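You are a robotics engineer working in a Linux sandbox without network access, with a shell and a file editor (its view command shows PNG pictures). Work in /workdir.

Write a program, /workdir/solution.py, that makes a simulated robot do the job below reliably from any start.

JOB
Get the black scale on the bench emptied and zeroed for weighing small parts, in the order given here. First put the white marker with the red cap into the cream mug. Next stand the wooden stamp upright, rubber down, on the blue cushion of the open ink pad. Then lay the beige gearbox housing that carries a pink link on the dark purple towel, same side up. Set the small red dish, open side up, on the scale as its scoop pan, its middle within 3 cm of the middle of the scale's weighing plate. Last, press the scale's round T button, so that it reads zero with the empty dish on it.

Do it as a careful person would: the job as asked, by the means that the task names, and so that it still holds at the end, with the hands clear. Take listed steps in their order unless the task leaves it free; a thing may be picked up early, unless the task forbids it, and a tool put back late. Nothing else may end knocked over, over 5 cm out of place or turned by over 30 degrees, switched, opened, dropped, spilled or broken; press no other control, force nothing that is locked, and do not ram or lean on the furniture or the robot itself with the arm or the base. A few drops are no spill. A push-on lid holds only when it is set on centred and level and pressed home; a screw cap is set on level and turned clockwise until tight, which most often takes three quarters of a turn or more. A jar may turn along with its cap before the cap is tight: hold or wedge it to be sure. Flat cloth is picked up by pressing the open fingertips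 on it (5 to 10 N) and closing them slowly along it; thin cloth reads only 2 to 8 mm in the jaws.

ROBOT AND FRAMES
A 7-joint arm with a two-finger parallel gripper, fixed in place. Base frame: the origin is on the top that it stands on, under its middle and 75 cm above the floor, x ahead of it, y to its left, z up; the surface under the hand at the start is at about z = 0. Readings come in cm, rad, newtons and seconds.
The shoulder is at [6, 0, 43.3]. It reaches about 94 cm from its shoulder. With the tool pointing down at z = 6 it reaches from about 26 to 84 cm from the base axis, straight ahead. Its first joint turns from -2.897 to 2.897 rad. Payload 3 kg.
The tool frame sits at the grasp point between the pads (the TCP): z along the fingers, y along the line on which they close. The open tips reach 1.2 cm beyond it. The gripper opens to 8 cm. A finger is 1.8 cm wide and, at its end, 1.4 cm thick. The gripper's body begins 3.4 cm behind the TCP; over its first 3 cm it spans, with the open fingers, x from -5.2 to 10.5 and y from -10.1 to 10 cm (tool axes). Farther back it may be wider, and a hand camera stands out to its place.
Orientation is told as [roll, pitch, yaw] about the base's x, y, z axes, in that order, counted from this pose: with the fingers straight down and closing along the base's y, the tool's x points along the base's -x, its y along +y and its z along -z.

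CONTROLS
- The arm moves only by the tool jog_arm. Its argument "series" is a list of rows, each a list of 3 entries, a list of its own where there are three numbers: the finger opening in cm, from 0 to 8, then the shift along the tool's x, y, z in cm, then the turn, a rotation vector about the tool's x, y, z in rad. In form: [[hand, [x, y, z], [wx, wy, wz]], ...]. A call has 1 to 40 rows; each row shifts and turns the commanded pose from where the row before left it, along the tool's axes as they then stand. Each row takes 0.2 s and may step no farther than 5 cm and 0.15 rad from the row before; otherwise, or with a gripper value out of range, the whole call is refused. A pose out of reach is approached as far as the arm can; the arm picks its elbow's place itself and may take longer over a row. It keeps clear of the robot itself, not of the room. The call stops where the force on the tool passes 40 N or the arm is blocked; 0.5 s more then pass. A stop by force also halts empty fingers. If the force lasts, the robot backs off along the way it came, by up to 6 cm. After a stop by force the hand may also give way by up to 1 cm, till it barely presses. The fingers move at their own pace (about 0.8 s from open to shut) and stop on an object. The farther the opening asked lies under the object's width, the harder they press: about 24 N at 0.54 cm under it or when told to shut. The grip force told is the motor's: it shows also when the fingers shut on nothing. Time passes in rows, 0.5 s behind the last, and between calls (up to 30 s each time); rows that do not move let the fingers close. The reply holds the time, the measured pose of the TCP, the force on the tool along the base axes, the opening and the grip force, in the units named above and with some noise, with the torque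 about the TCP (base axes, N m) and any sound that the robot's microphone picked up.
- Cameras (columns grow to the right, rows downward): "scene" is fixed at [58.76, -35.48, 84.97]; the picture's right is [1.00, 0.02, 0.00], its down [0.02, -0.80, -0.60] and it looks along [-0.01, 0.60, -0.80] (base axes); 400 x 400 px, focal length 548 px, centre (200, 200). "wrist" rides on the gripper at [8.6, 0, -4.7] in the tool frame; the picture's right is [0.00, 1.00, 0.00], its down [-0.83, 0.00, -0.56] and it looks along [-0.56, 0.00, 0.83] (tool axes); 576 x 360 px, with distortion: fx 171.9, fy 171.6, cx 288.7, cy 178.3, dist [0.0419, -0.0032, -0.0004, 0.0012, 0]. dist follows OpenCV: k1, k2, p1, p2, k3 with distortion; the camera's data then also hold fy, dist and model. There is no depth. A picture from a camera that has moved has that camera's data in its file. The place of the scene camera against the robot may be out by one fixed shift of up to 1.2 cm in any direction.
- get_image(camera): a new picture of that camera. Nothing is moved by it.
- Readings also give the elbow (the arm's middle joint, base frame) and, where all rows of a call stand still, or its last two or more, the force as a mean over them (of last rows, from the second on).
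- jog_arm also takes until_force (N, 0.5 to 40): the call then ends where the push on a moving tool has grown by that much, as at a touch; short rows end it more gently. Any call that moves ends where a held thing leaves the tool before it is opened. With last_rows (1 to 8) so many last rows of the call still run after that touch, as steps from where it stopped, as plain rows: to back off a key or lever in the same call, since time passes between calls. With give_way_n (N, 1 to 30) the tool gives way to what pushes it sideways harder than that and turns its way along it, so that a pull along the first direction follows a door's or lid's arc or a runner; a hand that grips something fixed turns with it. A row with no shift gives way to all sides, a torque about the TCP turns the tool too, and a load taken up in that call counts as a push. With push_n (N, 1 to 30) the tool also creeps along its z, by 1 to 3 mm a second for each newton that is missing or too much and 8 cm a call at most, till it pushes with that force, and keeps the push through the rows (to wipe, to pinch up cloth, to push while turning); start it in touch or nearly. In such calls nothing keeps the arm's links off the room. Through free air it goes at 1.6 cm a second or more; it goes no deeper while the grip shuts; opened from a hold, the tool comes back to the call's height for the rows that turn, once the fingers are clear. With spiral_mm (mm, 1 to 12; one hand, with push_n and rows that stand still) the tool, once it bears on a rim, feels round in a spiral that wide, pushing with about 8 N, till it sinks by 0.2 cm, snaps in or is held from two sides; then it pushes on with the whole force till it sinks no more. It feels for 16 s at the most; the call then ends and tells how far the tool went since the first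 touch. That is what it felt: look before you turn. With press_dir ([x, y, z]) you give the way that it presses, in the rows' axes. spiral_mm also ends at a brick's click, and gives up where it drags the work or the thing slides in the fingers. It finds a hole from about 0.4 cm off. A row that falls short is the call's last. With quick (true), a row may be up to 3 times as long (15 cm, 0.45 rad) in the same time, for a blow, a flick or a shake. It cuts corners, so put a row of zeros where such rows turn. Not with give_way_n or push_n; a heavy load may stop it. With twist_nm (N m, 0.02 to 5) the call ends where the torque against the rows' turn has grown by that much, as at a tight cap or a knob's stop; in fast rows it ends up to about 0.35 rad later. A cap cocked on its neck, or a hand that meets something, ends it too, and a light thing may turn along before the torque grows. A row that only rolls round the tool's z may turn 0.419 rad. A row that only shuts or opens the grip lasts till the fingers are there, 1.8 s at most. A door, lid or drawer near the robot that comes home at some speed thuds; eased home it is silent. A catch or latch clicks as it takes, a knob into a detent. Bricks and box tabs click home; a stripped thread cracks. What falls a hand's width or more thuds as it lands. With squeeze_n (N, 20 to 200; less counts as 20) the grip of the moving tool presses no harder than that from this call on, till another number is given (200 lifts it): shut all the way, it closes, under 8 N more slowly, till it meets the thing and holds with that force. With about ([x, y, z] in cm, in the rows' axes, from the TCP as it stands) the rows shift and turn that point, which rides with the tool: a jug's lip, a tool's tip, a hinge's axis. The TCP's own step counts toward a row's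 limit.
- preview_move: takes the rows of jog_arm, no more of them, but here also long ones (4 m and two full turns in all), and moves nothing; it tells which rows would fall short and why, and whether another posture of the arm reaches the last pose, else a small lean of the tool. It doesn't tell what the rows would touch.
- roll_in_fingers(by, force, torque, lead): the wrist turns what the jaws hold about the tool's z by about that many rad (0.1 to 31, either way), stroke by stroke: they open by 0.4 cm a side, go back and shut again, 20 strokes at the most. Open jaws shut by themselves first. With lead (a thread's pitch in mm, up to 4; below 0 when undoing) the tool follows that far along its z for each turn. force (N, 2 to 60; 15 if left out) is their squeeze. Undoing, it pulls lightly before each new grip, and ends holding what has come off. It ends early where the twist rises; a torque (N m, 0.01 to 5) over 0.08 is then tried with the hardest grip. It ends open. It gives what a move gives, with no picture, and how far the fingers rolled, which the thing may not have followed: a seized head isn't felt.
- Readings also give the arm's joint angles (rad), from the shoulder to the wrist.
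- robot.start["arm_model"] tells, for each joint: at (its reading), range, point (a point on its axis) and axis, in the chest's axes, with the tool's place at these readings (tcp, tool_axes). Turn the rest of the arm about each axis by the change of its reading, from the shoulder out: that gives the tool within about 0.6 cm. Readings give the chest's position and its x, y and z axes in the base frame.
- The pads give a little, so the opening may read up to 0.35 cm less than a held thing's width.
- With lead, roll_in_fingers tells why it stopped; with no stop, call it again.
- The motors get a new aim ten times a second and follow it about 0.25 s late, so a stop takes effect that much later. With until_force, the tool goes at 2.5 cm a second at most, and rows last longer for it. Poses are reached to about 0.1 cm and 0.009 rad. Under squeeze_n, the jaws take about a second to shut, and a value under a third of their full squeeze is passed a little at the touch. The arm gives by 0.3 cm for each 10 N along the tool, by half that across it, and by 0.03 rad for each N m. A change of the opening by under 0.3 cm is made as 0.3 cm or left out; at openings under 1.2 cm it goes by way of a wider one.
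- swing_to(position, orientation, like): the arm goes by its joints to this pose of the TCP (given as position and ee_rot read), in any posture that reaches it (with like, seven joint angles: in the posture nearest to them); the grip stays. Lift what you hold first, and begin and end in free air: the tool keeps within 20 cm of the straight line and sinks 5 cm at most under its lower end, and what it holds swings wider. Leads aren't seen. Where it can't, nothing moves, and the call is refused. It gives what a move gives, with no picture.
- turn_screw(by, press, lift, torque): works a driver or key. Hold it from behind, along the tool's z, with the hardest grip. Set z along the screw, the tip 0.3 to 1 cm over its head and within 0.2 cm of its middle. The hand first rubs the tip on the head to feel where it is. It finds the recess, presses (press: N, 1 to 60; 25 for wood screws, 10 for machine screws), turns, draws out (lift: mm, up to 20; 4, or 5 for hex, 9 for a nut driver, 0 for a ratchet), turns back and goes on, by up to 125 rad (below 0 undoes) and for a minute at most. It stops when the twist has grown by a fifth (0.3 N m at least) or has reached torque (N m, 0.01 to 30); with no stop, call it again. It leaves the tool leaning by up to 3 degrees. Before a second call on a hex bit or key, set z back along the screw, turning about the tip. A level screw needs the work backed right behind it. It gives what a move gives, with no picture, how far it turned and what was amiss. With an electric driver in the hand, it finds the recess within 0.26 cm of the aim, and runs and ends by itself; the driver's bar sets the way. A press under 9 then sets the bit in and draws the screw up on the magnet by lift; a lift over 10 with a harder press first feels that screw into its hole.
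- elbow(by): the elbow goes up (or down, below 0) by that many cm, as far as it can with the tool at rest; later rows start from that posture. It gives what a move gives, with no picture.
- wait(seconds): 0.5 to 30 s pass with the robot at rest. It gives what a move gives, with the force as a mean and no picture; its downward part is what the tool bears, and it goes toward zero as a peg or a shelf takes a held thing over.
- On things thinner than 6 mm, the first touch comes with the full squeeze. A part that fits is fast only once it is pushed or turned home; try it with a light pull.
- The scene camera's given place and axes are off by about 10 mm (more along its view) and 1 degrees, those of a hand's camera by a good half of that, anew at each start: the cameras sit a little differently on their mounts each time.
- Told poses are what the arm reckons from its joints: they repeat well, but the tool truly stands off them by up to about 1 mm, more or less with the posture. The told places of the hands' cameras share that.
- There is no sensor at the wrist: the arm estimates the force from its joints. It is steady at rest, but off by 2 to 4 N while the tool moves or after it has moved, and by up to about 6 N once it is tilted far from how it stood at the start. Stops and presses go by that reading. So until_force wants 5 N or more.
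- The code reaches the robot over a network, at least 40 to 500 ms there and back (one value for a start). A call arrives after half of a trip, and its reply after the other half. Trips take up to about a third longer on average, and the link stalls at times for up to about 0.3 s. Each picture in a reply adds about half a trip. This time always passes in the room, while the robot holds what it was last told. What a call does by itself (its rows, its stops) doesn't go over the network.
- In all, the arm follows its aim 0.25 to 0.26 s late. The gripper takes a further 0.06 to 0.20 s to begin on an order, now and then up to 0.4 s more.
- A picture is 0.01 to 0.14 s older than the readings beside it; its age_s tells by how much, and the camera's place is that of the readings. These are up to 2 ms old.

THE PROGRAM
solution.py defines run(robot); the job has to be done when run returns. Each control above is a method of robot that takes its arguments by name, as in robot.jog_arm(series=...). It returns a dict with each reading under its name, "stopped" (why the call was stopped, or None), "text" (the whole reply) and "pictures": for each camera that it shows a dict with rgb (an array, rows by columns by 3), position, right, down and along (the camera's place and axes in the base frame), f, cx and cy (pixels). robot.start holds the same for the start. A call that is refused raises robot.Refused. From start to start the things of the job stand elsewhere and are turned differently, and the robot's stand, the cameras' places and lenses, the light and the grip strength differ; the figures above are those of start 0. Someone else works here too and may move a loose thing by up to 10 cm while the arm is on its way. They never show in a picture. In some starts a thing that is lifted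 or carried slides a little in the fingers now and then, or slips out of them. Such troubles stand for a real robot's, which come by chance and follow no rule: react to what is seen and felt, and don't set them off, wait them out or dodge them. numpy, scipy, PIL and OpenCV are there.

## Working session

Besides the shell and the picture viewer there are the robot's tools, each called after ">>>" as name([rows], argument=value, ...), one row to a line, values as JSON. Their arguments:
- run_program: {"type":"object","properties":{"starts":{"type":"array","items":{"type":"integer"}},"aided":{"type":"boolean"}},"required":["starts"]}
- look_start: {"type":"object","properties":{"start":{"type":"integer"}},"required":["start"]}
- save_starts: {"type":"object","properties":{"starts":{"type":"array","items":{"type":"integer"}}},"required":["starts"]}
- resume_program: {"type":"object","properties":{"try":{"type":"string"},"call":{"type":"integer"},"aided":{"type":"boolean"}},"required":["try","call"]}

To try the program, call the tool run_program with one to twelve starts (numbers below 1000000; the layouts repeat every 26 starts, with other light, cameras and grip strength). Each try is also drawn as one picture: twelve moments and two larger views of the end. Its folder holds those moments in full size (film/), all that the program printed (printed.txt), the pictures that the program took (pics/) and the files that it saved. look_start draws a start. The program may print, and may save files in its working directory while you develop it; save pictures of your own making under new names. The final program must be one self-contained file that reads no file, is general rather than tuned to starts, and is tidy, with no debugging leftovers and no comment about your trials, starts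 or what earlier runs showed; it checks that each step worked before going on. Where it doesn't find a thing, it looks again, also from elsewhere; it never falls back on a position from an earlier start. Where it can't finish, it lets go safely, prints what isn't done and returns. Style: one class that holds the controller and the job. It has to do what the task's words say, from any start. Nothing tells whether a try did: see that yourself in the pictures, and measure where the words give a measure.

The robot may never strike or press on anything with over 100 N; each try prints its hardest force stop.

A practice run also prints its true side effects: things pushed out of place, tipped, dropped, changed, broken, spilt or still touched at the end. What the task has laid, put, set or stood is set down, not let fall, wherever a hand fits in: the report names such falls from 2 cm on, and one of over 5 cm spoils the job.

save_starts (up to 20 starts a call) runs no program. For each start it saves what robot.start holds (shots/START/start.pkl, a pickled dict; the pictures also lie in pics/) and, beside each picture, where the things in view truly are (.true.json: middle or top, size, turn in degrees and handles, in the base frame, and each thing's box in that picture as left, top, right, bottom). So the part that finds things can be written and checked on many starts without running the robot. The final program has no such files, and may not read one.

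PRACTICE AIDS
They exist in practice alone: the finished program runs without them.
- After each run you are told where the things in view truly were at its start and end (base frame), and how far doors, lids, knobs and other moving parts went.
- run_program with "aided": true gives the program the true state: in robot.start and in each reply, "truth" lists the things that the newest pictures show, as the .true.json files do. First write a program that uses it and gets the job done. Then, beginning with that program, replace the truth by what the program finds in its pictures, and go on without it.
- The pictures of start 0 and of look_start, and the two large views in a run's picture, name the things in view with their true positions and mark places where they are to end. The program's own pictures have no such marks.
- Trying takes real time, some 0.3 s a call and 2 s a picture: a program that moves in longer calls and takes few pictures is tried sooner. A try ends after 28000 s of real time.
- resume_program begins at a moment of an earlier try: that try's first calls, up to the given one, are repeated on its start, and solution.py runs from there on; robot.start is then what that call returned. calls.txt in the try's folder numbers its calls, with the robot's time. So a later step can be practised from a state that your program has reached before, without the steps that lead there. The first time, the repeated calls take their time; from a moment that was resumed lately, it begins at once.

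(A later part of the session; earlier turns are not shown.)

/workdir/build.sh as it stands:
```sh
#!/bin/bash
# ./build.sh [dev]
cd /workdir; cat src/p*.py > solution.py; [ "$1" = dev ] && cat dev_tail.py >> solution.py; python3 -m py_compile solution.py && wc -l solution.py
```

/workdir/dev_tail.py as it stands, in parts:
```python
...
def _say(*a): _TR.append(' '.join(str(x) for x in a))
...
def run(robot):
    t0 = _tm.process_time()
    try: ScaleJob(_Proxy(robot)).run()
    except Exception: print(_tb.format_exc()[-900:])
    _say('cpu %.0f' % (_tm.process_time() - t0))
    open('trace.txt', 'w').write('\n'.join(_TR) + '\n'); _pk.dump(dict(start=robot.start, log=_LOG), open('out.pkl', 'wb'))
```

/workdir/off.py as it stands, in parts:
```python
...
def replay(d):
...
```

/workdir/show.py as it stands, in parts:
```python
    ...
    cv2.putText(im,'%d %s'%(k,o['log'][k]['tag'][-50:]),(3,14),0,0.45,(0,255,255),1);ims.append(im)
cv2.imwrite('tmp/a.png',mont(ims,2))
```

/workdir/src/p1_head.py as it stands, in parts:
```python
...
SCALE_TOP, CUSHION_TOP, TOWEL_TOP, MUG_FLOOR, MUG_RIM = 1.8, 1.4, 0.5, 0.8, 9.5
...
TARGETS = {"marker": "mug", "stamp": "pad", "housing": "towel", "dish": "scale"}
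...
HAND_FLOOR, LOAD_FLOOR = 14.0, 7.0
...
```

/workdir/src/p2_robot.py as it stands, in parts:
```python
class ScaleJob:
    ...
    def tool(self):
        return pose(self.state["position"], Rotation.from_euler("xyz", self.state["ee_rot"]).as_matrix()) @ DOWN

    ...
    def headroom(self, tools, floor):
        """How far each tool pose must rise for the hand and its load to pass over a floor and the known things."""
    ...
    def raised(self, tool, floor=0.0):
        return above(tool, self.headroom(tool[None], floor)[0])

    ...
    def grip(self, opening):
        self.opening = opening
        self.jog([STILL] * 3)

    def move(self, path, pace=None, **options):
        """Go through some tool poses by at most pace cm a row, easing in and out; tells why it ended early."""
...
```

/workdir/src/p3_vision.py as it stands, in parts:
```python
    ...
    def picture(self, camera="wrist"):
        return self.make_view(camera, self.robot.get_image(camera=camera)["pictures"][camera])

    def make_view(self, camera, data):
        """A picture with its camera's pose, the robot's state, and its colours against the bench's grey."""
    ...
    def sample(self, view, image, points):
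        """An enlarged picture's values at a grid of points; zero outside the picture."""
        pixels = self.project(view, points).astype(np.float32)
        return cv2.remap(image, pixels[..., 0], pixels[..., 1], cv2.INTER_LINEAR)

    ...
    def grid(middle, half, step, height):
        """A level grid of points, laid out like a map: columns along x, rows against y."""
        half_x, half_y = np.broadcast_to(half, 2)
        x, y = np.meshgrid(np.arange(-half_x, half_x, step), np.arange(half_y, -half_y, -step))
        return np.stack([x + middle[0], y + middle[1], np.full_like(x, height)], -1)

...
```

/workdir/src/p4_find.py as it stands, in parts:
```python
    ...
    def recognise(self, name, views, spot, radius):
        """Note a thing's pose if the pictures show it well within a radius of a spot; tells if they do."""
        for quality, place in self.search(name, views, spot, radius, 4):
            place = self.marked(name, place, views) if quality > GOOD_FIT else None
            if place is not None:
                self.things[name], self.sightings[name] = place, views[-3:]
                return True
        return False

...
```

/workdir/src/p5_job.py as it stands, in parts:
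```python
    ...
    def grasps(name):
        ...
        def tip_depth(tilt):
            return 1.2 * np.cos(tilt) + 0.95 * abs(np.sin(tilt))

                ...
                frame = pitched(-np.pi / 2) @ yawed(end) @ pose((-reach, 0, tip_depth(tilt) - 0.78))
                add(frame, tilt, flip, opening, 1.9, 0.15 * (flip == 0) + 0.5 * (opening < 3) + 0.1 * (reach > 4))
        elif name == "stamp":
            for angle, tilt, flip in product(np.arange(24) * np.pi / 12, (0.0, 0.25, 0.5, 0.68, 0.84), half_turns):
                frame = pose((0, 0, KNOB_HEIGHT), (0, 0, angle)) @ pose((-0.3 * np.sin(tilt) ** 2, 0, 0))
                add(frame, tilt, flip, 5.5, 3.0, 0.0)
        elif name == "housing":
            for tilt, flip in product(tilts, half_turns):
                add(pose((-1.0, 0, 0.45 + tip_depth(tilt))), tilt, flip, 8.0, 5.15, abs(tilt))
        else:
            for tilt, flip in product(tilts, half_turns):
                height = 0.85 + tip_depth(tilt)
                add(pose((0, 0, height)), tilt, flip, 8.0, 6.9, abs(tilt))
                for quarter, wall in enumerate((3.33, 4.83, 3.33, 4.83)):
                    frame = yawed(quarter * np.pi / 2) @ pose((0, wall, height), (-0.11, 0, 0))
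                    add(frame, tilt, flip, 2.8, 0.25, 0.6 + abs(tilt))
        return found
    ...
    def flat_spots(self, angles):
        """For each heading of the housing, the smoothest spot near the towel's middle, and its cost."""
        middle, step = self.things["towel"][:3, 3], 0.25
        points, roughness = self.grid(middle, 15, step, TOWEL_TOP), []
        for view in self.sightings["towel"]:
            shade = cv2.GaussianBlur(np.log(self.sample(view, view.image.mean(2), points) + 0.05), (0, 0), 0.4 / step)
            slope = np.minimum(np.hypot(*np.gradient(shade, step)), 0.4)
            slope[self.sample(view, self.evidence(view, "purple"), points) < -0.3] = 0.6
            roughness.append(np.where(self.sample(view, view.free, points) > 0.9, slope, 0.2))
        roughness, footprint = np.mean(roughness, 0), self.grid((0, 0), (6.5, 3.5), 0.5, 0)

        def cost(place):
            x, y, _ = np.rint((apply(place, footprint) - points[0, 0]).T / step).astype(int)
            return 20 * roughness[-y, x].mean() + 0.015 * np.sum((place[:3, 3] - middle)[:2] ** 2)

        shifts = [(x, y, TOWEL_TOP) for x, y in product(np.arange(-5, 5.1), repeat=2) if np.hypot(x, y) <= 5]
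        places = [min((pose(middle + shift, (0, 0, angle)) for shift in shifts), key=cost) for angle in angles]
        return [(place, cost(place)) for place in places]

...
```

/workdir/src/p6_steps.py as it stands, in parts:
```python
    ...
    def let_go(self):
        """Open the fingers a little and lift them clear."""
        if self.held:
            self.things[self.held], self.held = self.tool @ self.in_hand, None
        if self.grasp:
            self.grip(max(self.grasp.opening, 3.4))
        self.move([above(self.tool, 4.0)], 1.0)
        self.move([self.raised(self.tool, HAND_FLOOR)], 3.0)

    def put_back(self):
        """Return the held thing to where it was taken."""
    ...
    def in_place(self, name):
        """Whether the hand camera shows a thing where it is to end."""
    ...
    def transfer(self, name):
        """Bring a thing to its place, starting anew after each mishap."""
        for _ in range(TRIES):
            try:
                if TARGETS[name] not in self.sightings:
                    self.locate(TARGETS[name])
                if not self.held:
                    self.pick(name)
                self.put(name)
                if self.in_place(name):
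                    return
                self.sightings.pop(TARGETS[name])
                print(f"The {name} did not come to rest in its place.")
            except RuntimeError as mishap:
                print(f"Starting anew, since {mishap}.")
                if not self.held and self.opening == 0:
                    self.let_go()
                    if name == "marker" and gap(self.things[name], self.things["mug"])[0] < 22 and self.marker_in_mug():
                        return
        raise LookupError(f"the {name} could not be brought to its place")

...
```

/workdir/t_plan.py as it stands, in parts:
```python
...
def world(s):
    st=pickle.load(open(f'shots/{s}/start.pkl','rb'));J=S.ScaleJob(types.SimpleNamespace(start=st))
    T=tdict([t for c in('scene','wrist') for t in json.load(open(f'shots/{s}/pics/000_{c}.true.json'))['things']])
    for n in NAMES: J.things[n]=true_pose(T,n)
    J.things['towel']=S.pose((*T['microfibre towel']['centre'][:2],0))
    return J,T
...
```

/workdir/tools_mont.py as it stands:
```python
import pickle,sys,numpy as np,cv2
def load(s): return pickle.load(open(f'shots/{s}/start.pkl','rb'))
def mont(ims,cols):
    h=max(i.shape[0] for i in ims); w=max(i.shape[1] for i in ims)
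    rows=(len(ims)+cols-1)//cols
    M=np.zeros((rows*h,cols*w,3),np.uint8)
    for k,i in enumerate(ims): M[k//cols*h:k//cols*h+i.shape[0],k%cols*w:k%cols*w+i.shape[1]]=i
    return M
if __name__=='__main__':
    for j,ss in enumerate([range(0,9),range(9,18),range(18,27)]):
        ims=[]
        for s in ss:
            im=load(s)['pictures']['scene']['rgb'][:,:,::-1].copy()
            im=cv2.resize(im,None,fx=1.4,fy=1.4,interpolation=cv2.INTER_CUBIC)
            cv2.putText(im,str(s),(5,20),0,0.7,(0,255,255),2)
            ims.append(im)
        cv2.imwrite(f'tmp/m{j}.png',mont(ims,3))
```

```bash
cd /workdir; cat > /tmp/t5.py <<'E'
import sys; sys.path.insert(0,'/workdir')
from off import *
for s in (0,4,6,7,10):
  o,J,view,truth=replay(f'runs/009_start{s}')
  last=None;out=[]
  for k,l in enumerate(o['log']):
    for t in l['truth'] or []:
        if t['name']=='microfibre towel':
            c=t['centre']
            if last is None or np.linalg.norm(np.subtract(c,last))>0.25: out.append('%d t%.0f %s %s'%(k,l['read']['clock'],l['tag'][:14],c))
            last=c
  print(s,out)
E
python3 /tmp/t5.py; grep -A22 '^put housing' runs/009_start6/trace.txt | cut -c1-130
```

```text
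0 ['0 t0 locate:scale [30.1, 49.8, 0.9]', '32 t195 in_place:housi [33.1, 49.0, 1.1]']
4 ['0 t0 locate:scale [20.1, 49.8, 0.9]', '33 t223 in_place:housi [21.2, 50.3, 0.9]']
6 ['0 t0 locate:scale [25.1, 49.8, 0.9]', '34 t209 in_place:housi [29.2, 50.2, 1.3]']
7 ['0 t0 locate:scale [20.1, 49.8, 0.9]', '38 t237 in_place:housi [20.9, 49.4, 0.9]']
10 ['0 t0 locate:scale [10.1, 49.8, 0.9]', '33 t226 in_place:housi [12.5, 50.4, 0.9]']
put housing
   #93 jog t186 n5  [67.99, 26.53, 8.72] F [0.9, -0.9, 0.5] w 5.15 g 30.1 j3 0.19  
   #94 jog t191 n24  [22.79, 49.3, 8.61] F [0.5, 0.5, 0.0] w 5.15 g 30.2 j3 0.24  
   pic 33 wrist #95
check_load
 <- check_load False
still_there towel
 <- still_there towel True [26.31, 48.46, 0.0]
set_down 2.8
   #96 jog t194 n7  [22.78, 49.27, 3.61] F [0.3, 0.6, 1.1] w 5.15 g 30.2 j3 0.18  
lower
   #97 jog t195 n5 {'until_force': 6.0} [22.9, 49.34, 3.11] F [0.3, 1.1, 1.5] w 5.15 g 29.6 j3 0.17  
   #98 jog t198 n12 {'until_force': 6.0} [22.76, 49.35, 2.02] F [-1.4, 0.8, 5.6] w 5.15 g 29.9 j3 0.16  
 <- lower 0.17000000000000015
let_go
   #99 jog t201 n3  [22.7, 49.36, 2.09] F [0.3, 0.0, 0.7] w 7.99 g 0.1 j3 0.16  
   #100 jog t203 n8  [22.79, 49.33, 5.8] F [-0.4, 0.8, 0.7] w 7.99 g 0.1 j3 0.21  
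   #101 jog t205 n7  [22.77, 49.23, 15.21] F [-0.4, -0.4, -0.3] w 7.99 g 0.0 j3 0.37  
in_place housing
locate housing
   #102 jog t207 n5  [22.8, 49.26, 16.58] F [0.0, 0.2, 0.6] w 7.99 g 0.1 j3 0.39  
   #103 jog t209 n5  [23.71, 47.65, 19.5] F [-0.7, 0.1, 0.2] w 7.99 g 0.1 j3 0.44  
   pic 34 wrist #104
```

```bash
cd /workdir; cat > /tmp/t6.py <<'E'
import sys; sys.path.insert(0,'/workdir')
from off import *
ims=[]
for s,ks in ((6,(29,33,34,35)),(0,(27,31,32,33))):
  o,J,view,truth=replay(f'runs/009_start{s}')
  for k in ks:
    v=view(k); T=truth(0)['microfibre towel']['centre']
    g=J.grid(T,20,0.11,0.5); im=J.sample(v,v.image,g)*(0.3+0.7*J.sample(v,v.free,g))[...,None]
    im=np.clip(im[:,:,::-1]*230,0,255).astype(np.uint8).copy(); cv2.putText(im,'%d %s'%(k,o['log'][k]['tag'][-30:]),(3,14),0,0.45,(0,255,255),1); ims.append(im)
cv2.imwrite('tmp/a.png',mont(ims,4))
E
python3 /tmp/t6.py; cat runs/009_start5/printed.txt runs/009_start9/printed.txt; ls runs/009_start5/pics runs/009_start9/pics | grep png | tr '\n' ' '
```

```text
Starting anew, since the marker can't be brought to its place as it is held.
Starting anew, since the marker slipped out of the fingers.
Starting anew, since the marker slipped out of the fingers.
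Starting anew, since the marker can't be brought to its place as it is held.
Starting anew, since the housing or a thing beside it was moved.
Starting anew, since the housing or a thing beside it was moved.
000_scene.png 000_wrist.png 001_scene.png 003_wrist.png 006_wrist.png 008_wrist.png 011_wrist.png 013_wrist.png 020_wrist.png 021_scene.png 023_wrist.png 026_wrist.png 027_scene.png 029_wrist.png 032_wrist.png 035_wrist.png 037_wrist.png 045_wrist.png 058_wrist.png 061_wrist.png 063_wrist.png 066_wrist.png 073_wrist.png 080_wrist.png 083_wrist.png 085_wrist.png 088_wrist.png 095_wrist.png 107_wrist.png 109_wrist.png 111_wrist.png 114_wrist.png 116_wrist.png 119_wrist.png 126_wrist.png 137_wrist.png 140_wrist.png 142_wrist.png 144_wrist.png 147_wrist.png 148_scene.png 153_wrist.png 156_wrist.png 158_wrist.png 000_scene.png 000_wrist.png 001_scene.png 003_wrist.png 006_wrist.png 008_wrist.png 011_wrist.png 013_wrist.png 020_wrist.png 021_scene.png 023_wrist.png 026_wrist.png 027_scene.png 029_wrist.png 032_wrist.png 035_wrist.png 037_wrist.png 045_wrist.png 049_wrist.png 060_wrist.png 067_wrist.png 070_wrist.png 072_wrist.png 080_wrist.png 083_wrist.png 094_wrist.png 097_wrist.png 098_scene.png 100_wrist.png 103_wrist.png 105_wrist.png 107_wrist.png 111_wrist.png 113_wrist.png 116_wrist.png 118_wrist.png 121_wrist.png 124_wrist.png 126_wrist.png 128_wrist.png 135_wrist.png 139_wrist.png 
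```

View /workdir/tmp/a.png

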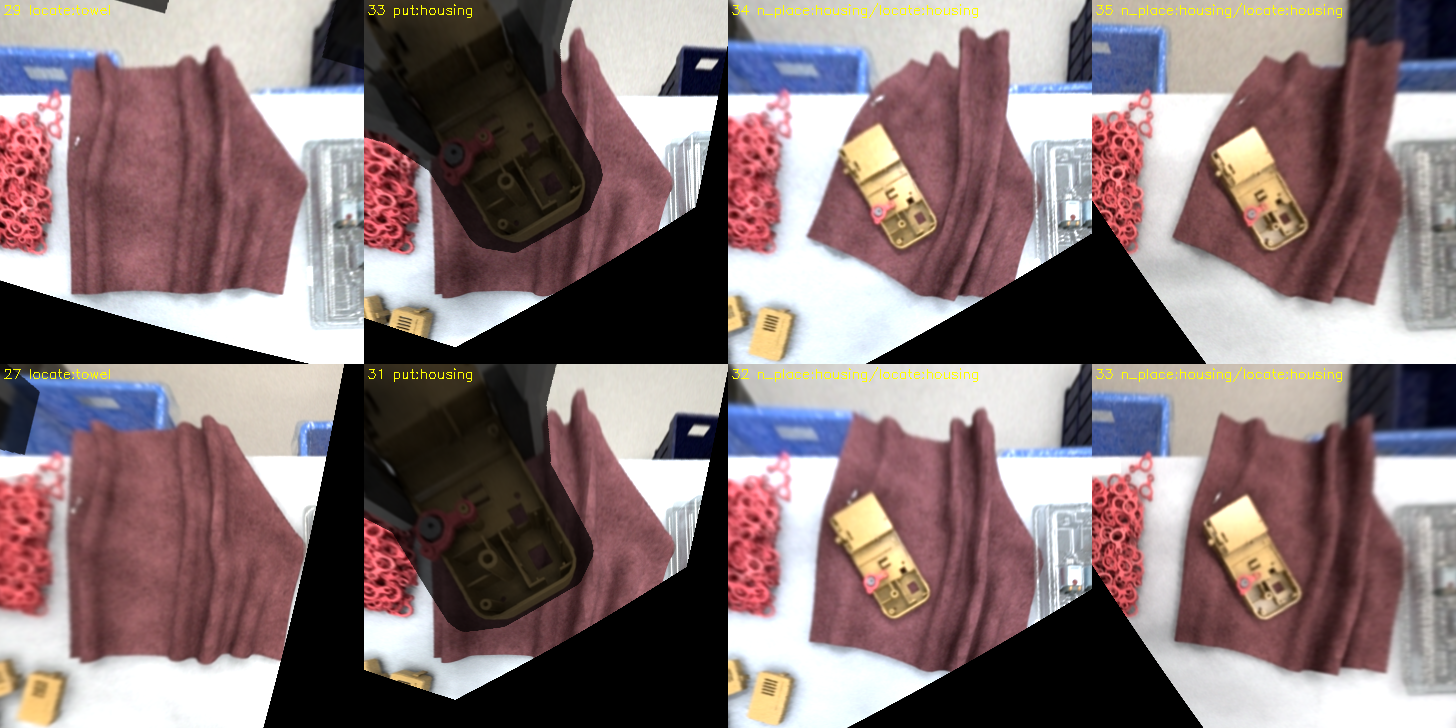

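```bash
cd /workdir; cat > /tmp/t7.py <<'E'
import sys; sys.path.insert(0,'/workdir')
from off import *
ims=[]
for d in ('008_start0','009_start1','009_start3','009_start5','009_start8','009_start9'):
    f=sorted(glob.glob(f'runs/{d}/pics/*.png'))[-1]; im=cv2.resize(cv2.imread(f),(480,300)); cv2.putText(im,f[5:],(3,14),0,0.45,(0,255,255),1); ims.append(im)
cv2.imwrite('tmp/a.png',mont(ims,3))
E
python3 /tmp/t7.py
```

```text
(no output)
```

View /workdir/tmp/a.png

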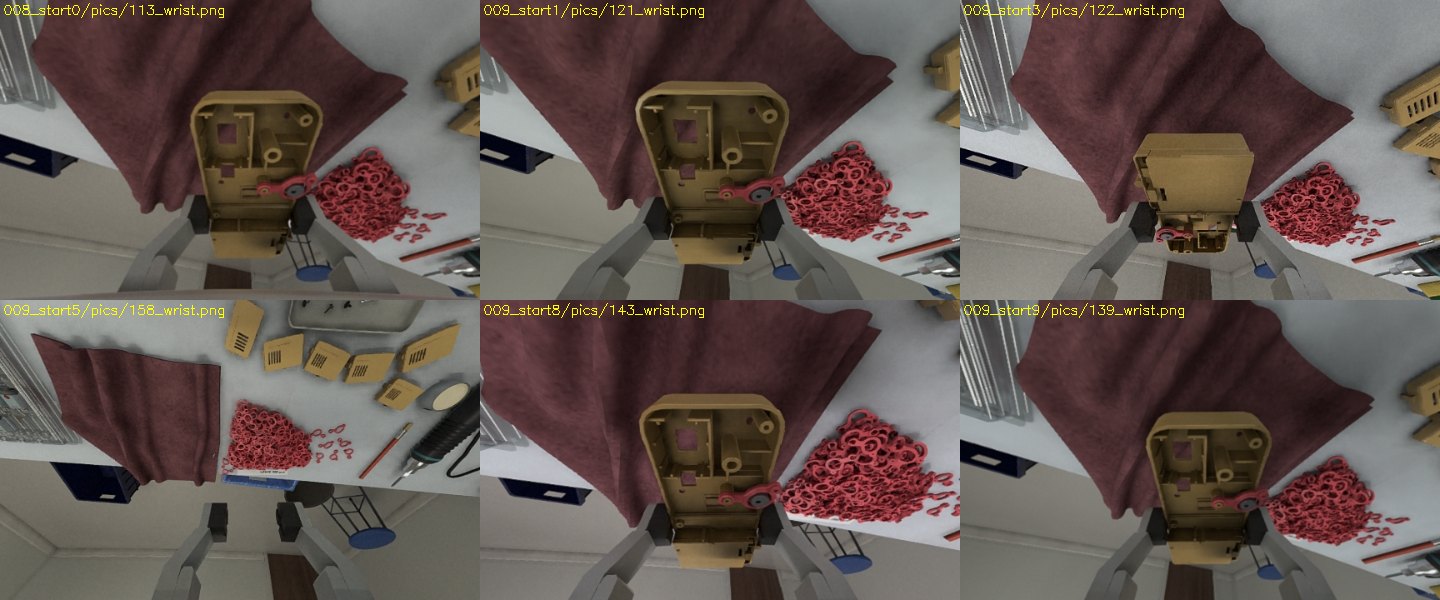

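```bash
cd /workdir; cat > /tmp/t8.py <<'E'
import sys; sys.path.insert(0,'/workdir')
from off import *
ims=[]
for s in (6,0,4):
  o,J,view,truth=replay(f'runs/009_start{s}')
  ks=[k for k,l in enumerate(o['log']) if l['tag']=='locate:towel' and l['cam']=='wrist']
  vs=[view(k) for k in ks[-2:]]
  view(ks[-1]+1); J.sightings['towel']=vs
  ang=np.arange(12)*np.pi/12
  f=J.flat_spots(ang); m=J.things['towel'][:3,3]
  print(s,m,truth(0)['microfibre towel']['centre'],[(round(np.degrees(a)),round(c,2),(p[:2,3]-m[:2]).round().tolist()) for a,(p,c) in zip(ang,f)])
  step=0.08;points=J.grid(m,15,step,0.5)
  for v in vs:
    shade=cv2.GaussianBlur(np.log(J.sample(v,v.image.mean(2),points)+0.05),(0,0),0.4/step)
    slope=np.minimum(np.hypot(*np.gradient(shade,step)),0.4)
    ims.append(np.dstack([(slope*600).astype(np.uint8)]*3))
cv2.imwrite('tmp/a.png',mont(ims,4))
E
python3 /tmp/t8.py
```

```text
6 [26.31 48.46  0.  ] [25.1, 49.8, 0.9] [(0, np.float64(2.03), [-4.0, -1.0]), (15, np.float64(2.05), [-4.0, -1.0]), (30, np.float64(2.04), [-3.0, -2.0]), (45, np.float64(1.96), [-3.0, -1.0]), (60, np.float64(1.86), [-4.0, 0.0]), (75, np.float64(1.79), [-3.0, 0.0]), (90, np.float64(1.76), [-4.0, -1.0]), (105, np.float64(1.75), [-4.0, 0.0]), (120, np.float64(1.76), [-3.0, 0.0]), (135, np.float64(1.83), [-4.0, 0.0]), (150, np.float64(1.96), [-4.0, -1.0]), (165, np.float64(2.07), [-1.0, 0.0])]
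0 [31.45 47.94  0.  ] [30.1, 49.8, 0.9] [(0, np.float64(2.0), [-1.0, 0.0]), (15, np.float64(1.98), [-4.0, -1.0]), (30, np.float64(1.97), [-3.0, -1.0]), (45, np.float64(1.9), [-4.0, 0.0]), (60, np.float64(1.82), [-4.0, 1.0]), (75, np.float64(1.77), [-4.0, 0.0]), (90, np.float64(1.77), [-4.0, 0.0]), (105, np.float64(1.76), [-4.0, 0.0]), (120, np.float64(1.8), [-4.0, 1.0]), (135, np.float64(1.86), [-4.0, 1.0]), (150, np.float64(1.98), [-4.0, 0.0]), (165, np.float64(2.04), [-1.0, 1.0])]
4 [20.93 48.68  0.  ] [20.1, 49.8, 0.9] [(0, np.float64(1.93), [-4.0, -1.0]), (15, np.float64(1.94), [-4.0, -2.0]), (30, np.float64(1.92), [-3.0, -2.0]), (45, np.float64(1.83), [-4.0, 0.0]), (60, np.float64(1.7), [-4.0, -1.0]), (75, np.float64(1.65), [-3.0, -1.0]), (90, np.float64(1.66), [-4.0, -1.0]), (105, np.float64(1.65), [-4.0, -1.0]), (120, np.float64(1.64), [-3.0, 0.0]), (135, np.float64(1.74), [-3.0, 0.0]), (150, np.float64(1.85), [-4.0, -1.0]), (165, np.float64(1.94), [-4.0, -1.0])]
```

View /workdir/tmp/a.png

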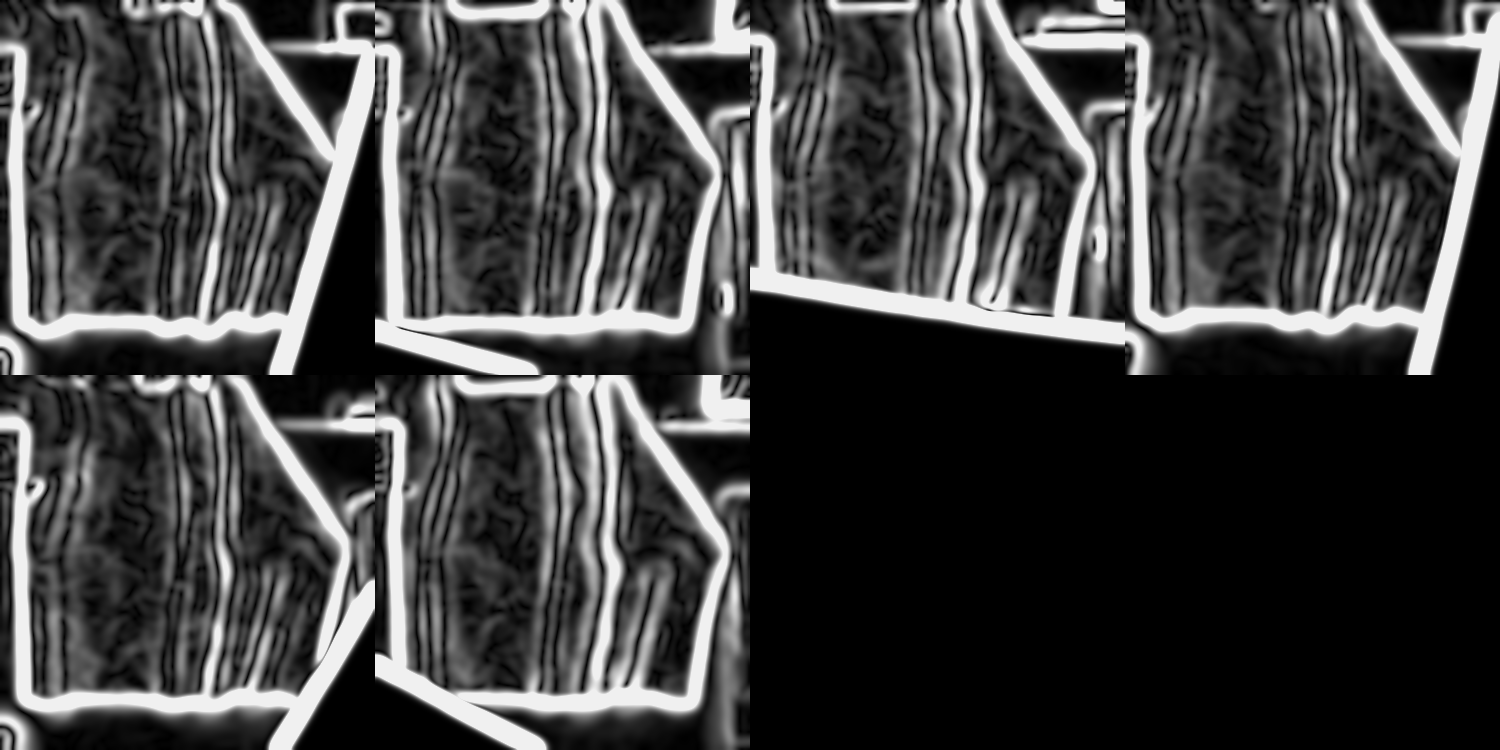

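```bash
cd /workdir; python3 - <<'E'
def sub(f,a,b,n=1):
    s=open(f).read(); assert a in s,(f,a); open(f,'w').write(s.replace(a,b,n))
f='src/p5_job.py'
sub(f,'''        roughness, footprint = np.mean(roughness, 0), self.grid((0, 0), (6.5, 3.5), 0.5, 0)
''','''        roughness = np.maximum(np.mean(roughness, 0) - 0.07, 0)
        footprint = self.grid((0.25, -0.25), (6.5, 3.25), 0.5, 0)
''')
sub(f,"return 20 * roughness[-y, x].mean() + 0.015 *","return 80 * roughness[-y, x].mean() + 0.02 *")
sub(f,"shifts = [(x, y, TOWEL_TOP) for","shifts = [(x, y, TOWEL_TOP + 0.7) for")
sub(f,"0.45 + tip_depth(tilt))), tilt, flip, 8.0","0.7 + tip_depth(tilt))), tilt, flip, 8.0")
f='src/p6_steps.py'
sub(f,'''        if self.held:
            self.things[self.held], self.held = self.tool @ self.in_hand, None
        if self.grasp:
            self.grip(max(self.grasp.opening, 3.4))
''','''        if self.held:
            self.things[self.held], self.held = self.tool @ self.in_hand, None
        if self.grasp:
            self.grip(min(self.grasp.width + 1.4, 8.0))
''')
sub(f,'''        self.move([self.raised(self.tool, HAND_FLOOR)], 3.0)

    def put_back''','''        self.opening = 8.0 if self.headroom(self.tool[None], 0.0)[0] == 0 else self.opening
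        self.move([self.raised(self.tool, HAND_FLOOR)], 3.0)
        self.opening = 8.0

    def put_back''')
sub(f,'''        self.opening = 8.0 if self.headroom(self.tool[None], 0.0)[0] == 0 else self.opening
''','')
f='src/p4_find.py'
sub(f,'''                self.things[name], self.sightings[name] = place, views[-3:]
''','''                self.things[name], self.sightings[name] = place, views[-3:] if name in (*TARGETS, "towel") else []
''')
f='src/p3_vision.py'
sub(f,'''        return self.make_view(camera, self.robot.get_image''','''        for view in sum(self.sightings.values(), []):
            view.maps.clear()
        return self.make_view(camera, self.robot.get_image''')
f='src/p6_steps.py'
sub(f,'''                if self.in_place(name):
                    return
''','''                if self.in_place(name):
                    self.sightings[name] = []
                    return
''')
sub('dev_tail.py',"_say('cpu %.0f' % (_tm.process_time() - t0))","import resource; _say('cpu %.0f' % (_tm.process_time() - t0), 'rss', resource.getrusage(0).ru_maxrss // 1024)")
E
sed -i 's/    ims.append(np.dstack.*/    pass/; s/^cv2.imwrite.*//; s/round(c,2)/float(round(c,2))/' /tmp/t8.py; python3 /tmp/t8.py; grep -n 'self.sightings' src/*.py | cut -c1-150
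```

```text
6 [26.31 48.46  0.  ] [25.1, 49.8, 0.9] [(0, 2.66, [-4.0, -1.0]), (15, 2.67, [-4.0, -2.0]), (30, 2.7, [-4.0, -2.0]), (45, 2.49, [-4.0, -1.0]), (60, 2.18, [-4.0, -2.0]), (75, 1.98, [-4.0, -2.0]), (90, 1.75, [-5.0, 0.0]), (105, 1.72, [-4.0, 0.0]), (120, 1.85, [-4.0, 0.0]), (135, 2.13, [-4.0, -1.0]), (150, 2.39, [-4.0, -1.0]), (165, 2.66, [-4.0, -1.0])]
0 [31.45 47.94  0.  ] [30.1, 49.8, 0.9] [(0, 2.53, [-5.0, 0.0]), (15, 2.51, [-4.0, -1.0]), (30, 2.46, [-4.0, 0.0]), (45, 2.23, [-5.0, 0.0]), (60, 1.95, [-5.0, 0.0]), (75, 1.91, [-5.0, 0.0]), (90, 1.78, [-5.0, 0.0]), (105, 1.73, [-5.0, 0.0]), (120, 1.87, [-4.0, 1.0]), (135, 2.11, [-4.0, 0.0]), (150, 2.34, [-5.0, 0.0]), (165, 2.46, [-5.0, 0.0])]
4 [20.93 48.68  0.  ] [20.1, 49.8, 0.9] [(0, 2.37, [-4.0, -1.0]), (15, 2.32, [-4.0, -2.0]), (30, 2.42, [-4.0, -2.0]), (45, 2.18, [-4.0, -3.0]), (60, 1.86, [-4.0, -1.0]), (75, 1.52, [-5.0, 0.0]), (90, 1.3, [-5.0, 0.0]), (105, 1.46, [-4.0, -1.0]), (120, 1.63, [-3.0, 0.0]), (135, 1.78, [-4.0, -1.0]), (150, 2.0, [-4.0, -1.0]), (165, 2.24, [-4.0, -1.0])]
src/p2_robot.py:12:        self.sightings = {}
src/p2_robot.py:153:            self.sightings.pop(name, None)
src/p3_vision.py:4:        for view in sum(self.sightings.values(), []):
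src/p4_find.py:50:                self.things[name], self.sightings[name] = place, views[-3:] if name in (*TARGETS, "towel") else []
src/p4_find.py:88:        self.sightings[name] = [*self.sightings[name][-2:], view]
src/p4_find.py:89:        self.things[name] = self.fit(name, old, self.sightings[name], sizes=(0.4, 0.2))
src/p4_find.py:95:        for other in set(self.sightings) - {name, "towel"}:
src/p5_job.py:58:        for view in self.sightings["towel"]:
src/p6_steps.py:6:        if name not in self.sightings:
src/p6_steps.py:10:            self.sightings.pop(name)
src/p6_steps.py:19:                self.sightings.pop(name)
src/p6_steps.py:25:        self.sightings.pop(name)
src/p6_steps.py:73:                self.sightings.pop(target)
src/p6_steps.py:140:                if TARGETS[name] not in self.sightings:
src/p6_steps.py:146:                    self.sightings[name] = []
src/p6_steps.py:148:                self.sightings.pop(TARGETS[name])
src/p6_steps.py:169:            self.sightings.pop("scale")
src/p6_steps.py:198:                if "scale" not in self.sightings:
```

```bash
cd /workdir; sed -i 's/                    self.sightings\[name\] = \[\]/                    self.sightings.pop(name, None)/' src/p6_steps.py; ./build.sh dev
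```

```text
1145 solution.py
```

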